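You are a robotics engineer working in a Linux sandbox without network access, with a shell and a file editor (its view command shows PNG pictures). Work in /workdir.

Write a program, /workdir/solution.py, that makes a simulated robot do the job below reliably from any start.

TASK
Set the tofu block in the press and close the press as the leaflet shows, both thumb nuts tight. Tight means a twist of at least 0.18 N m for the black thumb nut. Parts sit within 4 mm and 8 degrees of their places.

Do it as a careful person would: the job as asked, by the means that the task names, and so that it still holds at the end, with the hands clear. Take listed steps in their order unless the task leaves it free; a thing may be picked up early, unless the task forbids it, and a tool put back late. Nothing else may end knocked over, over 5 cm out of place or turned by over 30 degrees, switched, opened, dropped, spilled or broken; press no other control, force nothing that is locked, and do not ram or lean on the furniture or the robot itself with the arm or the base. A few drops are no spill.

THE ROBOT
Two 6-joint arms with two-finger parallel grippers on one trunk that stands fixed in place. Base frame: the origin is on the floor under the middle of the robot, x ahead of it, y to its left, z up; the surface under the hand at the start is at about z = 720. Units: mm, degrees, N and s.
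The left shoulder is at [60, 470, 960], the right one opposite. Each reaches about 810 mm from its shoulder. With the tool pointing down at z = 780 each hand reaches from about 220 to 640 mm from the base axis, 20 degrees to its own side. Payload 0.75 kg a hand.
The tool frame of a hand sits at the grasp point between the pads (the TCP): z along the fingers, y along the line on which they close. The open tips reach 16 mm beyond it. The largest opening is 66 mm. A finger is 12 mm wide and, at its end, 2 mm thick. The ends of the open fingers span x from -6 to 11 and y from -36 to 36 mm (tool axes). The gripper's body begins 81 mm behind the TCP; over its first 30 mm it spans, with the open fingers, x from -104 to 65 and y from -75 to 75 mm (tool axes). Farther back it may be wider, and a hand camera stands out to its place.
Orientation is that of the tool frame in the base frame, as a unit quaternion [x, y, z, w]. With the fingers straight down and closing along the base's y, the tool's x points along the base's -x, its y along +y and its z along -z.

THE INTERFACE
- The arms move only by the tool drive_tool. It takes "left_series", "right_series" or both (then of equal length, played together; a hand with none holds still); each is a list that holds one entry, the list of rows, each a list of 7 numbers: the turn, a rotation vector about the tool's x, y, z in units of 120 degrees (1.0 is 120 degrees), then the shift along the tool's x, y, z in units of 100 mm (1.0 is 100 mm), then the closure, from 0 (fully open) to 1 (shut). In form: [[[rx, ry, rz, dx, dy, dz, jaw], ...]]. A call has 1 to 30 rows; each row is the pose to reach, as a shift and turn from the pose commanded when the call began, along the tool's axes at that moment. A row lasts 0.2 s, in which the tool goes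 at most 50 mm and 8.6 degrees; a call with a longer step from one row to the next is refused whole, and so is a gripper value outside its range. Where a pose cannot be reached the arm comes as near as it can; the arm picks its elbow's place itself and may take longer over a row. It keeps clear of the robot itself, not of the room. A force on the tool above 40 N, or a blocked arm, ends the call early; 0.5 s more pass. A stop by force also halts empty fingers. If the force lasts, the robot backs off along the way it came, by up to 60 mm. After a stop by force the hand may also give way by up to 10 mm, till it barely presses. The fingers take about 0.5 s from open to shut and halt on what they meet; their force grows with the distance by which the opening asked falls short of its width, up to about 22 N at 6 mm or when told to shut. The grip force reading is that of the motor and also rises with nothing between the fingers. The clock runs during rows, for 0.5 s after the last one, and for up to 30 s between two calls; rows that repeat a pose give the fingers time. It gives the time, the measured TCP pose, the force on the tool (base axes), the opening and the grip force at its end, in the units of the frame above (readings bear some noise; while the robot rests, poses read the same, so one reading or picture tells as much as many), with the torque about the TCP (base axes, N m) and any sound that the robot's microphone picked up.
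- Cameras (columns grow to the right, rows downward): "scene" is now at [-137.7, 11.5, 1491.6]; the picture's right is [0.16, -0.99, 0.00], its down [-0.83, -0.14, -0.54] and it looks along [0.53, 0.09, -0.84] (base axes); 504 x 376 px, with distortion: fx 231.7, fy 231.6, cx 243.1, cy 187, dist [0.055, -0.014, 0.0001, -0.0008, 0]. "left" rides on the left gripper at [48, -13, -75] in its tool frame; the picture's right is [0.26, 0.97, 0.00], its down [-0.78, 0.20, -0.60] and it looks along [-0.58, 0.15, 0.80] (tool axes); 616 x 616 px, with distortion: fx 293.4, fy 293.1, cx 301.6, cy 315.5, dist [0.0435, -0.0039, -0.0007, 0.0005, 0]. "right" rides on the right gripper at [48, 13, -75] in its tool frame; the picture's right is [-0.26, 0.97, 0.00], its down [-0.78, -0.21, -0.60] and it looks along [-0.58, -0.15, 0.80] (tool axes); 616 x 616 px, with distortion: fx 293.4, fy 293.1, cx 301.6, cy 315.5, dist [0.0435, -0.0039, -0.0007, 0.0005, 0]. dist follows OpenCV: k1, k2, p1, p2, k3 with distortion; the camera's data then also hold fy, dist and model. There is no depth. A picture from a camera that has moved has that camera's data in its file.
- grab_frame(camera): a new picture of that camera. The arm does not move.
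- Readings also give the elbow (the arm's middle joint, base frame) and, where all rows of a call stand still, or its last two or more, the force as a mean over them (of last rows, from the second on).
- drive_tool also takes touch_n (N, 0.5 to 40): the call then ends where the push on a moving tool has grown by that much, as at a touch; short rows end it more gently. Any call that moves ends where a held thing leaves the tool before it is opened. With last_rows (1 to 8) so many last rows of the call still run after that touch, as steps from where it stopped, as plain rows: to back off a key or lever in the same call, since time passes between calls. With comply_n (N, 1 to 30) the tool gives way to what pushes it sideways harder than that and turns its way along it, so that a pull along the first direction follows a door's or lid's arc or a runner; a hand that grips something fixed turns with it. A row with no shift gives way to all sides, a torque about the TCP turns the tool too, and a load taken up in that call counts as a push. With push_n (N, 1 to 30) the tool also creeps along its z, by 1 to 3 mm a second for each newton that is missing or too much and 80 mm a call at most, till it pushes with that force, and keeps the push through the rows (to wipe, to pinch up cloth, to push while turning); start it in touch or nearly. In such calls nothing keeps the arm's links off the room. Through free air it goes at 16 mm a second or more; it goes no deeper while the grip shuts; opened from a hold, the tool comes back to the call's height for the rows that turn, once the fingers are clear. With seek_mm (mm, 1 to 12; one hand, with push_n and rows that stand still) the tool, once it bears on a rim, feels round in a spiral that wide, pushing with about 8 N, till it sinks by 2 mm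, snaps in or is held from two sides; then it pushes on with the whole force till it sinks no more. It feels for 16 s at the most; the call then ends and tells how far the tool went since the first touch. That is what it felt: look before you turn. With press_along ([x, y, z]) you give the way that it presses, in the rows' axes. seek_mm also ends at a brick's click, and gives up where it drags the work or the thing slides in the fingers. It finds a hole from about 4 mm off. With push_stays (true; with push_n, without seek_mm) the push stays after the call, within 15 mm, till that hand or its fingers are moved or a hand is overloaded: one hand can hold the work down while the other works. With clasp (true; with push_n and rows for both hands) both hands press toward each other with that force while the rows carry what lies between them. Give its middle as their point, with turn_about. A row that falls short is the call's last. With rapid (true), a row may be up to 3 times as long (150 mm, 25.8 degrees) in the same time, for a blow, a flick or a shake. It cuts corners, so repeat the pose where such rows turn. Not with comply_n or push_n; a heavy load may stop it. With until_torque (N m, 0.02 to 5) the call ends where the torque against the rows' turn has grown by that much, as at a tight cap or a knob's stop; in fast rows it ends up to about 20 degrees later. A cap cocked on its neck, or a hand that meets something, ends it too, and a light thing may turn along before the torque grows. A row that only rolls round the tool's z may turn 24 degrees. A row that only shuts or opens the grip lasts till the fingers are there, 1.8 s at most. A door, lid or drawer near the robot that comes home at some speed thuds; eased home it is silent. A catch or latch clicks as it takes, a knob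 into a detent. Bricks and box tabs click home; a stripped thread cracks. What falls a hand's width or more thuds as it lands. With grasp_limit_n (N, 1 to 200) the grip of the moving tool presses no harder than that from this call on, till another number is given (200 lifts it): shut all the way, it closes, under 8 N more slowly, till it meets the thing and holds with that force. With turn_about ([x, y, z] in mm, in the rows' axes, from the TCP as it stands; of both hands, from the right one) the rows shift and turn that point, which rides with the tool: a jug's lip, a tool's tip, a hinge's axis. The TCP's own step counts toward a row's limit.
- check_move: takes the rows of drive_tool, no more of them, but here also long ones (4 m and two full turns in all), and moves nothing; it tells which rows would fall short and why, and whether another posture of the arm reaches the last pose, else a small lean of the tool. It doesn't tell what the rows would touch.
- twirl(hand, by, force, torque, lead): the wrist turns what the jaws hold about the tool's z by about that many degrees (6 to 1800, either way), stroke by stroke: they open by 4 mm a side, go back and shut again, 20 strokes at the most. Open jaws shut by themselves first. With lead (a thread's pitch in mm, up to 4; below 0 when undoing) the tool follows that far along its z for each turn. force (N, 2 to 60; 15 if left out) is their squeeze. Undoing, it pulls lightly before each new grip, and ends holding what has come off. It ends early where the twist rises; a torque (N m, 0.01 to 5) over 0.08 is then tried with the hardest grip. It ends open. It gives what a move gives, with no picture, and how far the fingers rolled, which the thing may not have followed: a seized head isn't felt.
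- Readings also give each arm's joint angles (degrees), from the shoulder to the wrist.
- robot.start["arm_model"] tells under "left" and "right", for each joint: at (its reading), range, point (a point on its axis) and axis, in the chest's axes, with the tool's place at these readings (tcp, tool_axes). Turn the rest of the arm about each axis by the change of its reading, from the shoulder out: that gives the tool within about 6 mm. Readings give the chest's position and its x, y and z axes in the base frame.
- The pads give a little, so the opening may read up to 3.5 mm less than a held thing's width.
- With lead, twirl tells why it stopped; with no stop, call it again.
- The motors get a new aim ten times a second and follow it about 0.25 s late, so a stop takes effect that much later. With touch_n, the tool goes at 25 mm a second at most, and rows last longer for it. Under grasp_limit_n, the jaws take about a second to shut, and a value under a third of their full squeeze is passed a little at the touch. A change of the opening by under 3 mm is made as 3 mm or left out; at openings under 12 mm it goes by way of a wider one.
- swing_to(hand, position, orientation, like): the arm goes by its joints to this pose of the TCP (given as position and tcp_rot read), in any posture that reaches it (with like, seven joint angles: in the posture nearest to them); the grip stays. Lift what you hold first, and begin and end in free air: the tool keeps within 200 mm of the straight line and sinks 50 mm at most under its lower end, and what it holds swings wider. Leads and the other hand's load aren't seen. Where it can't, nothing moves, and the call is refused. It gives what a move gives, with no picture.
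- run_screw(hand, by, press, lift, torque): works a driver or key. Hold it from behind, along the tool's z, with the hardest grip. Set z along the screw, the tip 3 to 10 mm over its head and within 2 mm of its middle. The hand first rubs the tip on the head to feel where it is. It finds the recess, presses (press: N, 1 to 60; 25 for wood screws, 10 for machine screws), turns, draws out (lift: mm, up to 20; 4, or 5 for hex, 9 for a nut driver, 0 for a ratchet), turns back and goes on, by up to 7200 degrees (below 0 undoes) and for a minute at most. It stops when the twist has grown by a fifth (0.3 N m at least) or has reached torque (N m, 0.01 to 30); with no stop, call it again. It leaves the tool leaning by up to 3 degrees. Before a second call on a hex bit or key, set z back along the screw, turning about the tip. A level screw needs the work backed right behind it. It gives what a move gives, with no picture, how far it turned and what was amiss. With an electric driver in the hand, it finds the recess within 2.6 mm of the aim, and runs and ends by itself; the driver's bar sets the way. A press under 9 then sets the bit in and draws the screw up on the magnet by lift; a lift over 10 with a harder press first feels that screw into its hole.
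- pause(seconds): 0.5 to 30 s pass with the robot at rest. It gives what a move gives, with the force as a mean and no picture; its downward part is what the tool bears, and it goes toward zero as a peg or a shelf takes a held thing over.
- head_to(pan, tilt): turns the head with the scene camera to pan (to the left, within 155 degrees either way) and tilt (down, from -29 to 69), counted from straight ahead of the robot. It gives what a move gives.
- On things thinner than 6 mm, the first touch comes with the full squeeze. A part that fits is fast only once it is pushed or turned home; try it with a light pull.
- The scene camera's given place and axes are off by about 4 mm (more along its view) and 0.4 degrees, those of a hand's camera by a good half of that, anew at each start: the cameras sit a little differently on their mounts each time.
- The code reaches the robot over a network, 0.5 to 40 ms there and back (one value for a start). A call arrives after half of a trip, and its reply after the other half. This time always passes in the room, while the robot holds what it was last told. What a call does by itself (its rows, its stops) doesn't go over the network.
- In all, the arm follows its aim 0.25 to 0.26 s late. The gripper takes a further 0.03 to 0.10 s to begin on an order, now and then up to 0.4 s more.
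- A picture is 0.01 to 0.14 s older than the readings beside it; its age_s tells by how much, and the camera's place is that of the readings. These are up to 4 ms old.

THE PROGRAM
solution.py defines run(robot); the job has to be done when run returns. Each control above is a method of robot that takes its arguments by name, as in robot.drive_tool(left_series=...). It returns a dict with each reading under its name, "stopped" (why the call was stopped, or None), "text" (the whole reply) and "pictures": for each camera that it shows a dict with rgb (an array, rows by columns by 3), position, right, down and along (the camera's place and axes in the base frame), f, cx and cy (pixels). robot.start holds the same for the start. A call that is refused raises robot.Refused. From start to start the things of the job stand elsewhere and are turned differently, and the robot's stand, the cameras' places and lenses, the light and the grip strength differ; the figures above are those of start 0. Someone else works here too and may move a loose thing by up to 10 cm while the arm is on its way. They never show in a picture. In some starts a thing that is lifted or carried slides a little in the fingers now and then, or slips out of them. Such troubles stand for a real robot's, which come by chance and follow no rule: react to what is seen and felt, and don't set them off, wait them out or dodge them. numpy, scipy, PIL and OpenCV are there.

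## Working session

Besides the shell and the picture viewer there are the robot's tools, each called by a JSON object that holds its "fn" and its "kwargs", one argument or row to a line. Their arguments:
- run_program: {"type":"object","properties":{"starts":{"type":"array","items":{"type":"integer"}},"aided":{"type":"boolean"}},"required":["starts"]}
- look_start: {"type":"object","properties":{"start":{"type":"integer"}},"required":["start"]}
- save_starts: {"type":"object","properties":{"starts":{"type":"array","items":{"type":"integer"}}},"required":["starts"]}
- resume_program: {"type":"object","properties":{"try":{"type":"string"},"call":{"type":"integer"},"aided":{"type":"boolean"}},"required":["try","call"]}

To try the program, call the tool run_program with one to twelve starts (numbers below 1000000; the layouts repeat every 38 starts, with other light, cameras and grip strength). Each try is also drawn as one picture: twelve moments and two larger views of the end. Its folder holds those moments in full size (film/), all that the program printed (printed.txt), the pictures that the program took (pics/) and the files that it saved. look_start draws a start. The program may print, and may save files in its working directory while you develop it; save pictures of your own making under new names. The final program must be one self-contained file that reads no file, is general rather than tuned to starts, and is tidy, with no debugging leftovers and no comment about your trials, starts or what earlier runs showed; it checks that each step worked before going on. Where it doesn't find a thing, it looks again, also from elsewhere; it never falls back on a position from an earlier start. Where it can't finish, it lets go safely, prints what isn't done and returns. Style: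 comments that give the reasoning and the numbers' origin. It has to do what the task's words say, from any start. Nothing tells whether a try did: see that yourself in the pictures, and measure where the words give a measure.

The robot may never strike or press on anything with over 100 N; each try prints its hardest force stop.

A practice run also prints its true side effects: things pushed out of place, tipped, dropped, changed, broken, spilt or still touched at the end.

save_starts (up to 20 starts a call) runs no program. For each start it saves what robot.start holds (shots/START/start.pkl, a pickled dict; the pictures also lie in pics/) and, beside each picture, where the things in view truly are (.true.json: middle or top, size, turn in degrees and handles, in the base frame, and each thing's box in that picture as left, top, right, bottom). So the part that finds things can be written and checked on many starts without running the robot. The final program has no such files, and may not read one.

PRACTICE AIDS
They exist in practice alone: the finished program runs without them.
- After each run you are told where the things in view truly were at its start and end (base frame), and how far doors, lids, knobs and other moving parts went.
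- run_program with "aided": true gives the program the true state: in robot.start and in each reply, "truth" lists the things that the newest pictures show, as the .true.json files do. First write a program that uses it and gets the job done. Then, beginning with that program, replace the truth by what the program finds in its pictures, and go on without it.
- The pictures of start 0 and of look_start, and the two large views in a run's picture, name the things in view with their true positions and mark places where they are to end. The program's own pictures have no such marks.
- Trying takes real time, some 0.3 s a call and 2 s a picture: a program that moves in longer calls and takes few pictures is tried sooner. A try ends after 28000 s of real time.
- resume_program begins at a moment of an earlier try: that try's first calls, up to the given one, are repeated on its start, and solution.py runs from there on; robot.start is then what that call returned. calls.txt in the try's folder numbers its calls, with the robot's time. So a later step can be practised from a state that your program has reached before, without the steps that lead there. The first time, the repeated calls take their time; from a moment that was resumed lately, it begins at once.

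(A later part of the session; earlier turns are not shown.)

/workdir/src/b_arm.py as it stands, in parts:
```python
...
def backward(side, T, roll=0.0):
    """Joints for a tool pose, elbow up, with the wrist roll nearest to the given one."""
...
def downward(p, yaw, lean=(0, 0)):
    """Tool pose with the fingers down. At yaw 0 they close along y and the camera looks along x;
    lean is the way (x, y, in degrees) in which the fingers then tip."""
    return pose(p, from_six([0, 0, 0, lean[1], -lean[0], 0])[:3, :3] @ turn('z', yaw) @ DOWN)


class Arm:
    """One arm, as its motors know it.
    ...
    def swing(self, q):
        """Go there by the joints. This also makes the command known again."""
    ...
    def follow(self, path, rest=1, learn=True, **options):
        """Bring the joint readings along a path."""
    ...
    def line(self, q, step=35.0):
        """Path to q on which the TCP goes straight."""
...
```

View /workdir/v/a.png

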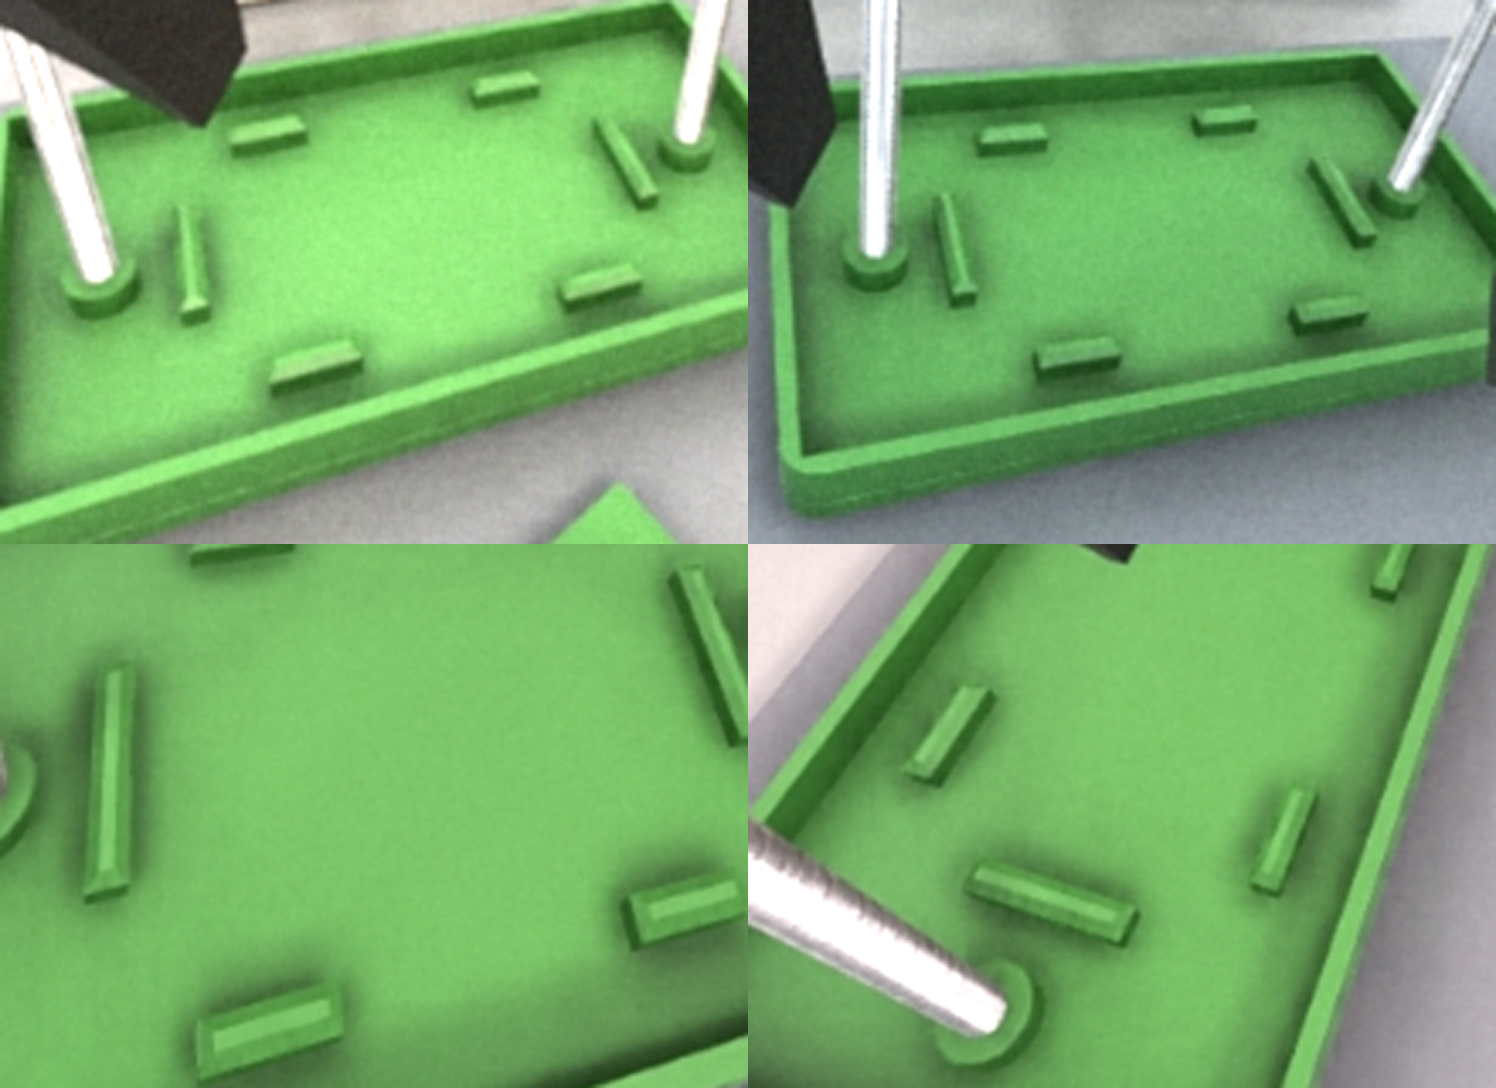

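```bash
cd /workdir && cat > exp2.py <<'E'
import pickle
def run(robot):
    log=[]
    arms=[Arm(robot,s) for s in ('left','right')]
    def snap(a,tag):
        r=robot.grab_frame(camera=a.side)
        log.append(dict(side=a.side,tag=tag,pic=r['pictures'][a.side],truth=r.get('truth'),q=a.q.copy(),aim=a.aim.copy(),way=a.way.copy(),opening=a.opening))
    def go(a,p,yaw,lean=(0,0),step=35):
        m=1 if a.side=='left' else -1
        T=downward((p[0],m*p[1],p[2]),m*yaw,(lean[0],m*lean[1])); q=backward(a.side,T)
        a.follow(a.line(q,step))
    for a in arms:
        m=1 if a.side=='left' else -1
        a.swing(backward(a.side,downward((300,m*430,1000),0)))
    robot.head_to(pan=0,tilt=55)
    r=robot.grab_frame(camera='scene'); log.append(dict(side='scene',pic=r['pictures']['scene'],truth=r['truth']))
    for a in arms:
        for p,yaw in (((400,330,1000),-90),((400,130,1000),-90),((380,80,960),-20),((470,230,970),0),((330,300,980),0)):
            go(a,p,yaw); snap(a,'survey')
        go(a,(300,430,1000),0)
    pickle.dump((log,),open('log.pkl','wb'))
E
cat src/a_geo.py src/b_arm.py exp2.py > solution.py
```

```text
(no output)
```

{"fn": "run_program", "kwargs": {
  "starts": [0,3,6,9,11,13,15,30,33,36],
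  "aided": true
}}

```text
start 0: the program ran to its end; ended at 32 s after 26 calls; force stops 0; side effects: none; picture: runs/011_start0/film.png
truly, at the start (base frame, mm): press basket middle [526.0, 248.0, 752.0], turned 97.0 degrees; tofu block middle [319.0, 313.0, 747.0], turned 51.0 degrees; pressing plate middle [298.0, 106.0, 743.0], turned -117.0 degrees; cross bar middle [437.0, -205.0, 745.0], turned -90.0 degrees; white collar middle [387.0, -370.0, 725.0], turned -101.0 degrees; white collar middle [361.0, -273.0, 734.0], turned 171.0 degrees; black thumb nut middle [309.0, -34.0, 740.0], turned -139.0 degrees; black thumb nut middle [294.0, -255.0, 740.0], turned -162.0 degrees; grey prep board middle [407.0, 20.0, 729.0], turned -90.0 degrees; tofu press base middle [487.0, 20.0, 782.0], turned -90.0 degrees
truly, at the end (base frame, mm): press basket middle [526.0, 248.0, 752.0], turned 97.0 degrees; tofu block middle [319.0, 313.0, 747.0], turned 51.0 degrees; pressing plate middle [298.0, 106.0, 743.0], turned -117.0 degrees; cross bar middle [437.0, -205.0, 745.0], turned -90.0 degrees; white collar middle [387.0, -370.0, 725.0], turned -101.0 degrees; white collar middle [361.0, -273.0, 734.0], turned 171.0 degrees; black thumb nut middle [309.0, -34.0, 740.0], turned -139.0 degrees; black thumb nut middle [294.0, -255.0, 740.0], turned -162.0 degrees; black sign middle [268.0, -565.0, 762.0], turned -90.0 degrees; red pusher middle [342.0, 590.0, 763.0], turned -90.0 degrees; sign foot middle [267.0, -565.0, 731.0], turned -90.0 degrees; toothpick cup middle [267.0, -670.0, 755.0], turned 90.0 degrees; green napkin middle [471.0, -605.0, 738.0], its own corners [[543.0, -727.0, 721.0], [516.0, -637.0, 721.0], [410.0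, -557.0, 722.0], [541.0, -621.0, 721.0]], 21% lying open; black wiper cage middle [362.0, 700.0, 750.0], turned -90.0 degrees; cone strainer middle [497.0, 690.0, 756.0], turned -90.0 degrees

start 3: the program ran to its end; ended at 34 s after 27 calls; force stops 0; side effects: none; picture: runs/011_start3/film.png
truly, at the start (base frame, mm): press basket middle [602.0, 281.0, 752.0], turned -18.0 degrees; tofu block middle [440.0, 300.0, 747.0], turned 81.0 degrees; pressing plate middle [451.0, 8.0, 743.0], turned -159.0 degrees; cross bar middle [537.0, -205.0, 745.0], turned -90.0 degrees; white collar middle [358.0, 44.0, 734.0], turned 98.0 degrees; white collar middle [575.0, -385.0, 725.0], turned 38.0 degrees; black thumb nut middle [448.0, -146.0, 740.0], turned 29.0 degrees; black thumb nut middle [372.0, -266.0, 740.0], turned 5.0 degrees; toothpick cup middle [367.0, -670.0, 755.0], turned 90.0 degrees; black sign middle [368.0, -565.0, 762.0], turned -90.0 degrees; sign foot middle [367.0, -565.0, 731.0], turned -90.0 degrees; green napkin middle [571.0, -605.0, 738.0], its own corners [[643.0, -727.0, 721.0], [616.0, -637.0, 721.0], [510.0, -557.0, 722.0], [641.0, -621.0, 721.0]], 21% lying open; grey prep board middle [507.0, 20.0, 729.0], turned -90.0 degrees; tofu press base middle [587.0, 20.0, 782.0], turned -90.0 degrees
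truly, at the end (base frame, mm): press basket middle [602.0, 281.0, 752.0], turned -18.0 degrees; tofu block middle [440.0, 300.0, 747.0], turned 81.0 degrees; pressing plate middle [451.0, 8.0, 743.0], turned -159.0 degrees; cross bar middle [537.0, -205.0, 745.0], turned -90.0 degrees; white collar middle [358.0, 44.0, 734.0], turned 98.0 degrees; white collar middle [575.0, -385.0, 725.0], turned 38.0 degrees; black thumb nut middle [448.0, -146.0, 740.0], turned 29.0 degrees; black thumb nut middle [372.0, -266.0, 740.0], turned 5.0 degrees; black sign middle [368.0, -565.0, 762.0], turned -90.0 degrees; sign foot middle [367.0, -565.0, 731.0], turned -90.0 degrees; red pusher middle [442.0, 590.0, 763.0], turned -90.0 degrees; toothpick cup middle [367.0, -670.0, 755.0], turned 90.0 degrees; black wiper cage middle [462.0, 700.0, 750.0], turned -90.0 degrees; green napkin middle [571.0, -605.0, 738.0], its own corners [[643.0, -727.0, 721.0], [616.0, -637.0, 721.0], [510.0, -557.0, 722.0], [641.0, -621.0, 721.0]], 21% lying open

start 6: the program ran to its end; ended at 32 s after 26 calls; force stops 0; side effects: none; picture: runs/011_start6/film.png
truly, at the start (base frame, mm): press basket middle [484.0, 286.0, 752.0], turned -99.0 degrees; tofu block middle [326.0, 327.0, 747.0], turned -128.0 degrees; pressing plate middle [304.0, 128.0, 743.0], turned 12.0 degrees; cross bar middle [437.0, -205.0, 745.0], turned -90.0 degrees; white collar middle [257.0, 229.0, 734.0], turned -140.0 degrees; white collar middle [346.0, -50.0, 734.0], turned -163.0 degrees; black thumb nut middle [497.0, -193.0, 740.0], turned -163.0 degrees; black thumb nut middle [355.0, -365.0, 731.0], turned 165.0 degrees; grey prep board middle [407.0, 20.0, 729.0],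 turned -90.0 degrees; tofu press base middle [487.0, 20.0, 782.0], turned -90.0 degrees
truly, at the end (base frame, mm): press basket middle [484.0, 286.0, 752.0], turned -99.0 degrees; tofu block middle [326.0, 327.0, 747.0], turned -128.0 degrees; pressing plate middle [304.0, 128.0, 743.0], turned 12.0 degrees; cross bar middle [437.0, -205.0, 745.0], turned -90.0 degrees; white collar middle [257.0, 229.0, 734.0], turned -140.0 degrees; white collar middle [346.0, -50.0, 734.0], turned -163.0 degrees; black thumb nut middle [497.0, -193.0, 740.0], turned -163.0 degrees; black thumb nut middle [355.0, -365.0, 731.0], turned 165.0 degrees; black sign middle [268.0, -565.0, 762.0], turned -90.0 degrees; red pusher middle [342.0, 590.0, 763.0], turned -90.0 degrees; sign foot middle [267.0, -565.0, 731.0], turned -90.0 degrees; toothpick cup middle [267.0, -670.0, 755.0], turned 90.0 degrees; green napkin middle [471.0, -605.0, 738.0], its own corners [[543.0, -727.0, 721.0], [516.0, -637.0, 721.0], [410.0, -557.0, 722.0], [541.0, -621.0, 721.0]], 21% lying open; black wiper cage middle [362.0, 700.0, 750.0], turned -90.0 degrees; cone strainer middle [497.0, 690.0, 756.0], turned -90.0 degrees

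start 9: the program ran to its end; ended at 32 s after 26 calls; force stops 0; side effects: none; picture: runs/011_start9/film.png
truly, at the start (base frame, mm): press basket middle [520.0, 307.0, 752.0], turned -122.0 degrees; tofu block middle [388.0, 291.0, 747.0], turned 68.0 degrees; pressing plate middle [415.0, 20.0, 743.0], turned 28.0 degrees; cross bar middle [537.0, -205.0, 745.0], turned -90.0 degrees; white collar middle [407.0, -358.0, 725.0], turned -143.0 degrees; white collar middle [624.0, -166.0, 734.0], turned 123.0 degrees; black thumb nut middle [452.0, -145.0, 740.0], turned 100.0 degrees; black thumb nut middle [605.0, -227.0, 740.0], turned -66.0 degrees; grey prep board middle [507.0, 20.0, 729.0], turned -90.0 degrees; tofu press base middle [587.0, 20.0, 782.0], turned -90.0 degrees
truly, at the end (base frame, mm): press basket middle [520.0, 307.0, 752.0], turned -122.0 degrees; tofu block middle [388.0, 291.0, 747.0], turned 68.0 degrees; pressing plate middle [415.0, 20.0, 743.0], turned 28.0 degrees; cross bar middle [537.0, -205.0, 745.0], turned -90.0 degrees; white collar middle [407.0, -358.0, 725.0], turned -143.0 degrees; white collar middle [624.0, -166.0, 734.0], turned 123.0 degrees; black thumb nut middle [452.0, -145.0, 740.0], turned 100.0 degrees; black thumb nut middle [605.0, -227.0, 740.0], turned -66.0 degrees; black sign middle [368.0, -565.0, 762.0], turned -90.0 degrees; sign foot middle [367.0, -565.0, 731.0], turned -90.0 degrees; red pusher middle [442.0, 590.0, 763.0], turned -90.0 degrees; toothpick cup middle [367.0, -670.0, 755.0], turned 90.0 degrees; black wiper cage middle [462.0, 700.0, 750.0], turned -90.0 degrees; green napkin middle [571.0, -605.0, 738.0], its own corners [[643.0, -727.0, 721.0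], [616.0, -637.0, 721.0], [510.0, -557.0, 722.0], [641.0, -621.0, 721.0]], 21% lying open

start 11: the program ran to its end; ended at 32 s after 26 calls; force stops 0; side effects: none; picture: runs/011_start11/film.png
truly, at the start (base frame, mm): press basket middle [487.0, 230.0, 752.0], turned -90.0 degrees; tofu block middle [576.0, 238.0, 747.0], turned -101.0 degrees; pressing plate middle [364.0, 194.0, 743.0], turned 108.0 degrees; cross bar middle [487.0, -205.0, 745.0], turned -90.0 degrees; white collar middle [287.0, -105.0, 731.0], turned -74.0 degrees; white collar middle [406.0, -195.0, 734.0], turned 57.0 degrees; black thumb nut middle [437.0, -27.0, 740.0], turned 71.0 degrees; black thumb nut middle [390.0, 43.0, 740.0], turned 103.0 degrees; grey prep board middle [457.0, 20.0, 729.0], turned -90.0 degrees; tofu press base middle [537.0, 20.0, 782.0], turned -90.0 degrees; red pusher middle [392.0, 590.0, 763.0], turned -90.0 degrees
truly, at the end (base frame, mm): press basket middle [487.0, 230.0, 752.0], turned -90.0 degrees; tofu block middle [576.0, 238.0, 747.0], turned -101.0 degrees; pressing plate middle [364.0, 194.0, 743.0], turned 108.0 degrees; cross bar middle [487.0, -205.0, 745.0], turned -90.0 degrees; white collar middle [287.0, -105.0, 731.0], turned -74.0 degrees; white collar middle [406.0, -195.0, 734.0], turned 57.0 degrees; black thumb nut middle [437.0, -27.0, 740.0], turned 71.0 degrees; black thumb nut middle [390.0, 43.0, 740.0], turned 103.0 degrees; black sign middle [318.0, -565.0, 762.0], turned -90.0 degrees; sign foot middle [317.0, -565.0, 731.0], turned -90.0 degrees; red pusher middle [392.0, 590.0, 763.0], turned -90.0 degrees; toothpick cup middle [317.0, -670.0, 755.0], turned 90.0 degrees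; black wiper cage middle [412.0, 700.0, 750.0], turned -90.0 degrees; green napkin middle [521.0, -605.0, 738.0], its own corners [[593.0, -727.0, 721.0], [566.0, -637.0, 721.0], [460.0, -557.0, 722.0], [591.0, -621.0, 721.0]], 21% lying open; cone strainer middle [547.0, 690.0, 756.0], turned -90.0 degrees

start 13: the program ran to its end; ended at 32 s after 26 calls; force stops 0; side effects: none; picture: runs/011_start13/film.png
truly, at the start (base frame, mm): press basket middle [476.0, 349.0, 752.0], turned -61.0 degrees; tofu block middle [300.0, 356.0, 747.0], turned -132.0 degrees; pressing plate middle [279.0, 170.0, 743.0], turned 81.0 degrees; cross bar middle [387.0, -105.0, 745.0], turned -90.0 degrees; white collar middle [335.0, -120.0, 734.0], turned 60.0 degrees; white collar middle [273.0, -180.0, 734.0], turned 148.0 degrees; black thumb nut middle [335.0, -59.0, 740.0], turned 128.0 degrees; black thumb nut middle [474.0, -96.0, 740.0], turned 26.0 degrees; tofu press base middle [437.0, 120.0, 782.0], turned -90.0 degrees; grey prep board middle [357.0, 120.0, 729.0], turned -90.0 degrees; tofu press leaflet middle [693.0, 127.0, 853.0], turned -83.0 degrees; red pusher middle [292.0, 690.0, 763.0], turned -90.0 degrees
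truly, at the end (base frame, mm): press basket middle [476.0, 349.0, 752.0], turned -61.0 degrees; tofu block middle [300.0, 356.0, 747.0], turned -132.0 degrees; pressing plate middle [279.0, 170.0, 743.0], turned 81.0 degrees; cross bar middle [387.0, -105.0, 745.0], turned -90.0 degrees; white collar middle [335.0, -120.0, 734.0], turned 60.0 degrees; white collar middle [273.0, -180.0, 734.0], turned 148.0 degrees; black thumb nut middle [335.0, -59.0, 740.0], turned 128.0 degrees; black thumb nut middle [474.0, -96.0, 740.0], turned 26.0 degrees; black sign middle [218.0, -465.0, 762.0], turned -90.0 degrees; sign foot middle [217.0, -465.0, 731.0], turned -90.0 degrees; toothpick cup middle [217.0, -570.0, 755.0], turned 90.0 degrees; green napkin middle [421.0, -505.0, 738.0], its own corners [[493.0, -627.0, 721.0], [466.0, -537.0, 721.0], [360.0, -457.0, 722.0], [491.0, -521.0, 721.0]], 21% lying open; red pusher middle [292.0, 690.0, 763.0], turned -90.0 degrees; grey prep board middle [357.0, 120.0, 729.0], turned -90.0 degrees; tofu press base middle [437.0, 120.0, 782.0], turned -90.0 degrees

start 15: the program ran to its end; ended at 35 s after 27 calls; force stops 0; side effects: none; picture: runs/011_start15/film.png
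truly, at the start (base frame, mm): press basket middle [387.0, 330.0, 752.0], turned -90.0 degrees; tofu block middle [281.0, 257.0, 747.0], turned -178.0 degrees; pressing plate middle [485.0, 320.0, 743.0], turned 61.0 degrees; cross bar middle [387.0, -105.0, 745.0], turned -90.0 degrees; white collar middle [279.0, -225.0, 731.0], turned 22.0 degrees; white collar middle [265.0, 176.0, 734.0], turned -55.0 degrees; black thumb nut middle [281.0, 53.0, 740.0], turned -70.0 degrees; black thumb nut middle [301.0, -7.0, 740.0], turned 121.0 degrees; grey prep board middle [357.0, 120.0, 729.0], turned -90.0 degrees; tofu press base middle [437.0, 120.0, 782.0], turned -90.0 degrees
truly, at the end (base frame, mm): press basket middle [387.0, 330.0, 752.0], turned -90.0 degrees; tofu block middle [281.0, 257.0, 747.0], turned -178.0 degrees; pressing plate middle [485.0, 320.0, 743.0], turned 61.0 degrees; cross bar middle [387.0, -105.0, 745.0], turned -90.0 degrees; white collar middle [279.0, -225.0, 731.0], turned 22.0 degrees; white collar middle [265.0, 176.0, 734.0], turned -55.0 degrees; black thumb nut middle [281.0, 53.0, 740.0], turned -70.0 degrees; black thumb nut middle [301.0, -7.0, 740.0], turned 121.0 degrees; black sign middle [218.0, -465.0, 762.0], turned -90.0 degrees; sign foot middle [217.0, -465.0, 731.0], turned -90.0 degrees; toothpick cup middle [217.0, -570.0, 755.0], turned 90.0 degrees; green napkin middle [421.0, -505.0, 738.0], its own corners [[493.0, -627.0, 721.0], [466.0, -537.0, 721.0], [360.0, -457.0, 722.0], [491.0, -521.0, 721.0]], 21% lying open; red pusher middle [292.0, 690.0, 763.0], turned -90.0 degrees; grey prep board middle [357.0, 120.0, 729.0], turned -90.0 degrees; tofu press base middle [437.0, 120.0, 782.0], turned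 -90.0 degrees; black wiper cage middle [312.0, 800.0, 750.0], turned -90.0 degrees

start 30: the program ran to its end; ended at 34 s after 27 calls; force stops 0; side effects: none; picture: runs/011_start30/film.png
truly, at the start (base frame, mm): press basket middle [542.0, 208.0, 752.0], turned 11.0 degrees; tofu block middle [404.0, 242.0, 747.0], turned 35.0 degrees; pressing plate middle [393.0, 69.0, 743.0], turned -2.0 degrees; cross bar middle [537.0, -205.0, 745.0], turned -90.0 degrees; white collar middle [353.0, -222.0, 734.0], turned -16.0 degrees; black thumb nut middle [367.0, 6.0, 740.0], turned 168.0 degrees; black thumb nut middle [446.0, -117.0, 740.0], turned -141.0 degrees; grey prep board middle [507.0, 20.0, 729.0], turned -90.0 degrees; tofu press base middle [587.0, 20.0, 782.0], turned -90.0 degrees
truly, at the end (base frame, mm): press basket middle [542.0, 208.0, 752.0], turned 11.0 degrees; tofu block middle [404.0, 242.0, 747.0], turned 35.0 degrees; pressing plate middle [393.0, 69.0, 743.0], turned -2.0 degrees; cross bar middle [537.0, -205.0, 745.0], turned -90.0 degrees; white collar middle [353.0, -222.0, 734.0], turned -16.0 degrees; white collar middle [535.0, -417.0, 725.0], turned 159.0 degrees; black thumb nut middle [367.0, 6.0, 740.0], turned 168.0 degrees; black thumb nut middle [446.0, -117.0, 740.0], turned -141.0 degrees; black sign middle [368.0, -565.0, 762.0], turned -90.0 degrees; sign foot middle [367.0, -565.0, 731.0], turned -90.0 degrees; red pusher middle [442.0, 590.0, 763.0], turned -90.0 degrees; toothpick cup middle [367.0, -670.0, 755.0], turned 90.0 degrees; black wiper cage middle [462.0, 700.0, 750.0], turned -90.0 degrees; green napkin middle [571.0, -605.0, 738.0], its own corners [[643.0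, -727.0, 721.0], [616.0, -637.0, 721.0], [510.0, -557.0, 722.0], [641.0, -621.0, 721.0]], 21% lying open

start 33: the program ran to its end; ended at 34 s after 27 calls; force stops 0; side effects: none; picture: runs/011_start33/film.png
truly, at the start (base frame, mm): press basket middle [443.0, 295.0, 752.0], turned 71.0 degrees; tofu block middle [321.0, 271.0, 747.0], turned 105.0 degrees; pressing plate middle [317.0, 137.0, 743.0], turned 89.0 degrees; cross bar middle [437.0, -205.0, 745.0], turned -90.0 degrees; white collar middle [375.0, -290.0, 734.0], turned -84.0 degrees; white collar middle [259.0, -246.0, 734.0], turned -134.0 degrees; black thumb nut middle [330.0, -392.0, 731.0], turned 58.0 degrees; black thumb nut middle [248.0, 69.0, 740.0], turned 171.0 degrees; grey prep board middle [407.0, 20.0, 729.0], turned -90.0 degrees; tofu press base middle [487.0, 20.0, 782.0], turned -90.0 degrees; tofu press leaflet middle [726.0, -40.0, 853.0], turned -80.0 degrees
truly, at the end (base frame, mm): press basket middle [443.0, 295.0, 752.0], turned 71.0 degrees; tofu block middle [321.0, 271.0, 747.0], turned 105.0 degrees; pressing plate middle [317.0, 137.0, 743.0], turned 89.0 degrees; cross bar middle [437.0, -205.0, 745.0], turned -90.0 degrees; white collar middle [375.0, -290.0, 734.0], turned -84.0 degrees; white collar middle [259.0, -246.0, 734.0], turned -134.0 degrees; black thumb nut middle [330.0, -392.0, 731.0], turned 58.0 degrees; black thumb nut middle [248.0, 69.0, 740.0], turned 171.0 degrees; black sign middle [268.0, -565.0, 762.0], turned -90.0 degrees; red pusher middle [342.0, 590.0, 763.0], turned -90.0 degrees; sign foot middle [267.0, -565.0, 731.0], turned -90.0 degrees; toothpick cup middle [267.0, -670.0, 755.0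], turned 90.0 degrees; green napkin middle [471.0, -605.0, 738.0], its own corners [[543.0, -727.0, 721.0], [516.0, -637.0, 721.0], [410.0, -557.0, 722.0], [541.0, -621.0, 721.0]], 21% lying open; black wiper cage middle [362.0, 700.0, 750.0], turned -90.0 degrees; cone strainer middle [497.0, 690.0, 756.0], turned -90.0 degrees

start 36: the program ran to its end; ended at 31 s after 26 calls; force stops 0; side effects: none; picture: runs/011_start36/film.png
truly, at the start (base frame, mm): press basket middle [605.0, 194.0, 752.0], turned 45.0 degrees; tofu block middle [380.0, 211.0, 747.0], turned 159.0 degrees; pressing plate middle [441.0, 8.0, 743.0], turned 119.0 degrees; cross bar middle [537.0, -255.0, 745.0], turned -90.0 degrees; white collar middle [471.0, 151.0, 734.0], turned -33.0 degrees; white collar middle [483.0, 102.0, 734.0], turned -142.0 degrees; black thumb nut middle [449.0, -300.0, 740.0], turned -60.0 degrees; black thumb nut middle [357.0, -155.0, 740.0], turned -135.0 degrees; grey prep board middle [507.0, -30.0, 729.0], turned -90.0 degrees; tofu press base middle [587.0, -30.0, 782.0], turned -90.0 degrees; red pusher middle [442.0, 540.0, 763.0], turned -90.0 degrees
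truly, at the end (base frame, mm): press basket middle [605.0, 194.0, 752.0], turned 45.0 degrees; tofu block middle [380.0, 211.0, 747.0], turned 159.0 degrees; pressing plate middle [441.0, 8.0, 743.0], turned 119.0 degrees; cross bar middle [537.0, -255.0, 745.0], turned -90.0 degrees; white collar middle [471.0, 151.0, 734.0], turned -33.0 degrees; white collar middle [483.0, 102.0, 734.0], turned -142.0 degrees; black thumb nut middle [449.0, -300.0, 740.0], turned -60.0 degrees; black thumb nut middle [357.0, -155.0, 740.0], turned -135.0 degrees; red pusher middle [442.0, 540.0, 763.0], turned -90.0 degrees; black sign middle [368.0, -615.0, 762.0], turned -90.0 degrees; sign foot middle [367.0, -615.0, 731.0], turned -90.0 degrees; black wiper cage middle [462.0, 650.0, 750.0], turned -90.0 degrees; toothpick cup middle [367.0, -720.0, 755.0], turned 90.0 degrees; cone strainer middle [597.0, 640.0, 756.0], turned -90.0 degrees; green napkin middle [571.0, -655.0, 738.0], its own corners [[643.0, -777.0, 721.0], [616.0, -687.0, 721.0], [510.0, -607.0, 722.0], [641.0, -671.0, 721.0]], 21% lying open; brown auger middle [447.0, 772.0, 762.0], turned -90.0 degrees
```

```bash
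cd /workdir; ls; wc -l src/*.py; cat src/a_geo.py src/b_arm.py
```

```text
ba.py
ba006.pkl
cams006.pkl
dev.py
exp1.py
exp2.py
fcal.py
fing.pkl
ftri.py
fz.py
geo.pkl
geo.py
lay.py
lib0.py
ml.py
mont.py
pics
plot.py
replay.py
runs
shots
solution.py
src
start0
t1.py
t10.py
t11.py
t2.py
t3.py
t4.py
t5.py
t6.py
t7.py
t8.py
t9.py
v
vis0.py
zoom.py
   71 src/a_geo.py
  129 src/b_arm.py
  210 src/c_shapes.py
  143 src/d_see.py
  256 src/e_world.py
  809 total
import cv2
import numpy as np
from scipy.spatial import ConvexHull
from scipy.spatial.transform import Rotation


# ---------------------------------------------------------------- rigid poses (4 x 4, mm)

def turn(axis, degrees):
    """Rotation matrix about 'x', 'y' or 'z'."""
    c, s = np.cos(np.radians(degrees)), np.sin(np.radians(degrees))
    return np.array({'x': ((1, 0, 0), (0, c, -s), (0, s, c)), 'y': ((c, 0, s), (0, 1, 0), (-s, 0, c)),
                     'z': ((c, -s, 0), (s, c, 0), (0, 0, 1))}[axis])


def unit(v):
    v = np.asarray(v, float)
    return v / np.maximum(np.linalg.norm(v, axis=-1, keepdims=True), 1e-12)


def pose(p=(0, 0, 0), R=None):
    T = np.eye(4)
    T[:3, 3] = p
    if R is not None:
        T[:3, :3] = R
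    return T


def flat(x, y, z, yaw):
    """Pose of a thing that stands level."""
    return pose((x, y, z), turn('z', yaw))


def inv(T):
    return pose(-T[:3, :3].T @ T[:3, 3], T[:3, :3].T)


def apply(T, points):
    return np.asarray(points, float) @ T[:3, :3].T + T[:3, 3]


def rotvec(R):
    return Rotation.from_matrix(R[:3, :3]).as_rotvec(degrees=True)


def from_six(v):
    """Pose from a shift (mm) and a rotation vector (degrees)."""
    return pose(v[:3], cv2.Rodrigues(np.radians(v[3:]))[0])


def to_six(T):
    return np.r_[T[:3, 3], rotvec(T)]


def yaw_of(T):
    return np.degrees(np.arctan2(T[1, 0], T[0, 0]))


def tilt_of(T):
    return np.degrees(np.arccos(np.clip(T[2, 2], -1, 1)))


def wrap(degrees, period=360.0):
    return (degrees + period / 2) % period - period / 2



def slopes(f, x, h=0.01):
    """Jacobian of f at x."""
    y = f(x)
    return np.array([f(x + h * e) - y for e in np.eye(len(x))]).T / h


# ---------------------------------------------------------------- the arms

# Link lengths as robot.start["arm_model"] gives them.
SHOULDER = {'left': np.array([60.0, 470, 960]), 'right': np.array([60.0, -470, 960])}
UPPER_ARM, FOREARM, HAND = np.array([59.55, 0, 300]), 300.0, 199.8
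DOWN = np.diag([-1.0, 1, -1])


def forward(side, q):
    """Tool pose for the joints waist, shoulder, elbow, forearm roll, wrist pitch, wrist roll."""
    upper = turn('z', q[0]) @ turn('y', q[1])
    fore = upper @ turn('y', q[2])
    R = fore @ turn('z', q[3]) @ turn('y', q[4]) @ turn('z', q[5])
    return pose(SHOULDER[side] + upper @ UPPER_ARM + fore[:, 2] * FOREARM + R[:, 2] * HAND, R)


def stretch(side, T):
    """Distance from the shoulder to the wrist; the straight arm has 605.8."""
    return np.linalg.norm(T[:3, 3] - T[:3, 2] * HAND - SHOULDER[side])


def backward(side, T, roll=0.0):
    """Joints for a tool pose, elbow up, with the wrist roll nearest to the given one."""
    w = T[:3, 3] - T[:3, 2] * HAND - SHOULDER[side]
    a, b = np.linalg.norm(UPPER_ARM), FOREARM
    crook = np.degrees(np.arctan2(UPPER_ARM[0], UPPER_ARM[2]))
    bend = np.arccos(np.clip((w @ w - a * a - b * b) / (2 * a * b), -1, 0.995))
    waist = np.degrees(np.arctan2(w[1], w[0]))
    shoulder = np.degrees(np.arctan2(np.hypot(w[0], w[1]), w[2])
                          - np.arctan2(b * np.sin(bend), a + b * np.cos(bend))) - crook
    elbow = np.degrees(bend) + crook
    M = (turn('z', waist) @ turn('y', shoulder + elbow)).T @ T[:3, :3]
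    return np.array([waist, shoulder, elbow, np.degrees(np.arctan2(M[1, 2], M[0, 2])), tilt_of(M),
                     roll + wrap(np.degrees(np.arctan2(M[2, 1], -M[2, 0])) - roll)])


def downward(p, yaw, lean=(0, 0)):
    """Tool pose with the fingers down. At yaw 0 they close along y and the camera looks along x;
    lean is the way (x, y, in degrees) in which the fingers then tip."""
    return pose(p, from_six([0, 0, 0, lean[1], -lean[0], 0])[:3, :3] @ turn('z', yaw) @ DOWN)


class Arm:
    """One arm, as its motors know it.

    Each joint is a soft spring with dry friction: it trails its command by one amount while it
    rises and by another while it falls. The commands lead by these amounts, joint by joint, so
    that the tool goes straight also where joints reverse.
    """

    def __init__(self, robot, side):
        self.robot, self.side = robot, side
        self.take(robot.start)
        self.aim = self.q.copy()
        self.jaw = 0.0
        # Reading minus command of a falling (row 0) and a rising (row 1) joint; refined on the way.
        self.trail = np.array([[0.2, 2.4, 0.9, 0.15, 0.35, 0.22], [-0.2, 0.2, -0.1, -0.15, -0.35, -0.22]])
        self.way = np.zeros(6)

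    def take(self, reply):
        """Keep a reply. Joint angles and pose are both rounded, so the two are merged."""
        self.reply = reply
        self.opening = reply[self.side + '_opening']
        T = pose(reply[self.side + '_position'], Rotation.from_quat(reply[self.side + '_tcp_rot']).as_matrix())
        mirror = -1 if self.side == 'left' else 1
        read = np.array(reply[self.side + '_joint angles'])[[0, 1, 3, 4, 5, 6]] * [mirror, 1, 1, mirror, 1, mirror]

        def misfit(q):
            return np.r_[to_six(inv(T) @ forward(self.side, q)) / ([0.1] * 3 + [0.06] * 3), (q - read) / 0.05]

        self.q = read - np.linalg.lstsq(slopes(misfit, read), misfit(read), rcond=None)[0]

    def swing(self, q):
        """Go there by the joints. This also makes the command known again."""
        T = forward(self.side, q)
        mirror = -1 if self.side == 'left' else 1
        self.take(self.robot.swing_to(
            hand=self.side, position=T[:3, 3].tolist(), orientation=Rotation.from_matrix(T[:3, :3]).as_quat().tolist(),
            like=[float(a) for a in (mirror * q[0], q[1], 0, q[2], mirror * q[3], q[4], mirror * q[5])]))
        self.aim = np.array(q, float)

    def send(self, aims, **options):
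        """Play joint commands as rows, with further rows between those that lie too far apart."""
        path, last = [], self.aim
        for q in aims:
            step = to_six(inv(forward(self.side, last)) @ forward(self.side, q))
            n = int(max(np.linalg.norm(step[:3]) / 46, np.linalg.norm(step[3:]) / 8)) + 1
            path += [last + (q - last) * (k + 1) / n for k in range(n)]
            last = q
        for first in range(0, len(path), 20):
            part, origin = path[first:first + 20], inv(forward(self.side, self.aim))
            steps = [to_six(origin @ forward(self.side, q)) for q in part]
            rows = [[*(s[3:] / 120).tolist(), *(s[:3] / 100).tolist(), self.jaw] for s in steps]
            self.take(self.robot.drive_tool(**{self.side + '_series': [rows]}, **options))
            self.aim = part[-1]
            if self.reply['stopped']:
                return False
        return True

    def follow(self, path, rest=1, learn=True, **options):
        """Bring the joint readings along a path."""
        at, aim, aims, run = self.q.copy(), self.aim.copy(), [], np.zeros(6)
        for q in path:
            moves = np.abs(q - at) > 0.03
            way = np.where(moves, np.sign(q - at), self.way)
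            run = np.where(way == self.way, run, 0) + moves * np.abs(q - at)
            aim = np.where(moves, q - np.where(way > 0, self.trail[1], self.trail[0]), aim)
            at, self.way = np.where(moves, q, at), way
            aims.append(aim)
        done = self.send(aims + [aim] * rest, **options)
        if done and learn:
            for j in np.flatnonzero(run > 0.3):
                k = int(self.way[j] > 0)
                self.trail[k, j] += 0.6 * np.clip(self.q[j] - self.aim[j] - self.trail[k, j], -0.7, 0.7)
        return done

    def line(self, q, step=35.0):
        """Path to q on which the TCP goes straight."""
        a, b = forward(self.side, self.q), forward(self.side, q)
        span = np.linalg.norm(b[:3, 3] - a[:3, 3])
        n = int(max(span / step, np.abs(q - self.q).max() / 7)) + 1
        path = []
        for f in np.arange(1, n + 1) / n:
            between = self.q + f * (q - self.q)
            T = pose(a[:3, 3] + f * (b[:3, 3] - a[:3, 3]), forward(self.side, between)[:3, :3])
            path.append(backward(self.side, T, between[5]))
        return path[:-1] + [q]
```

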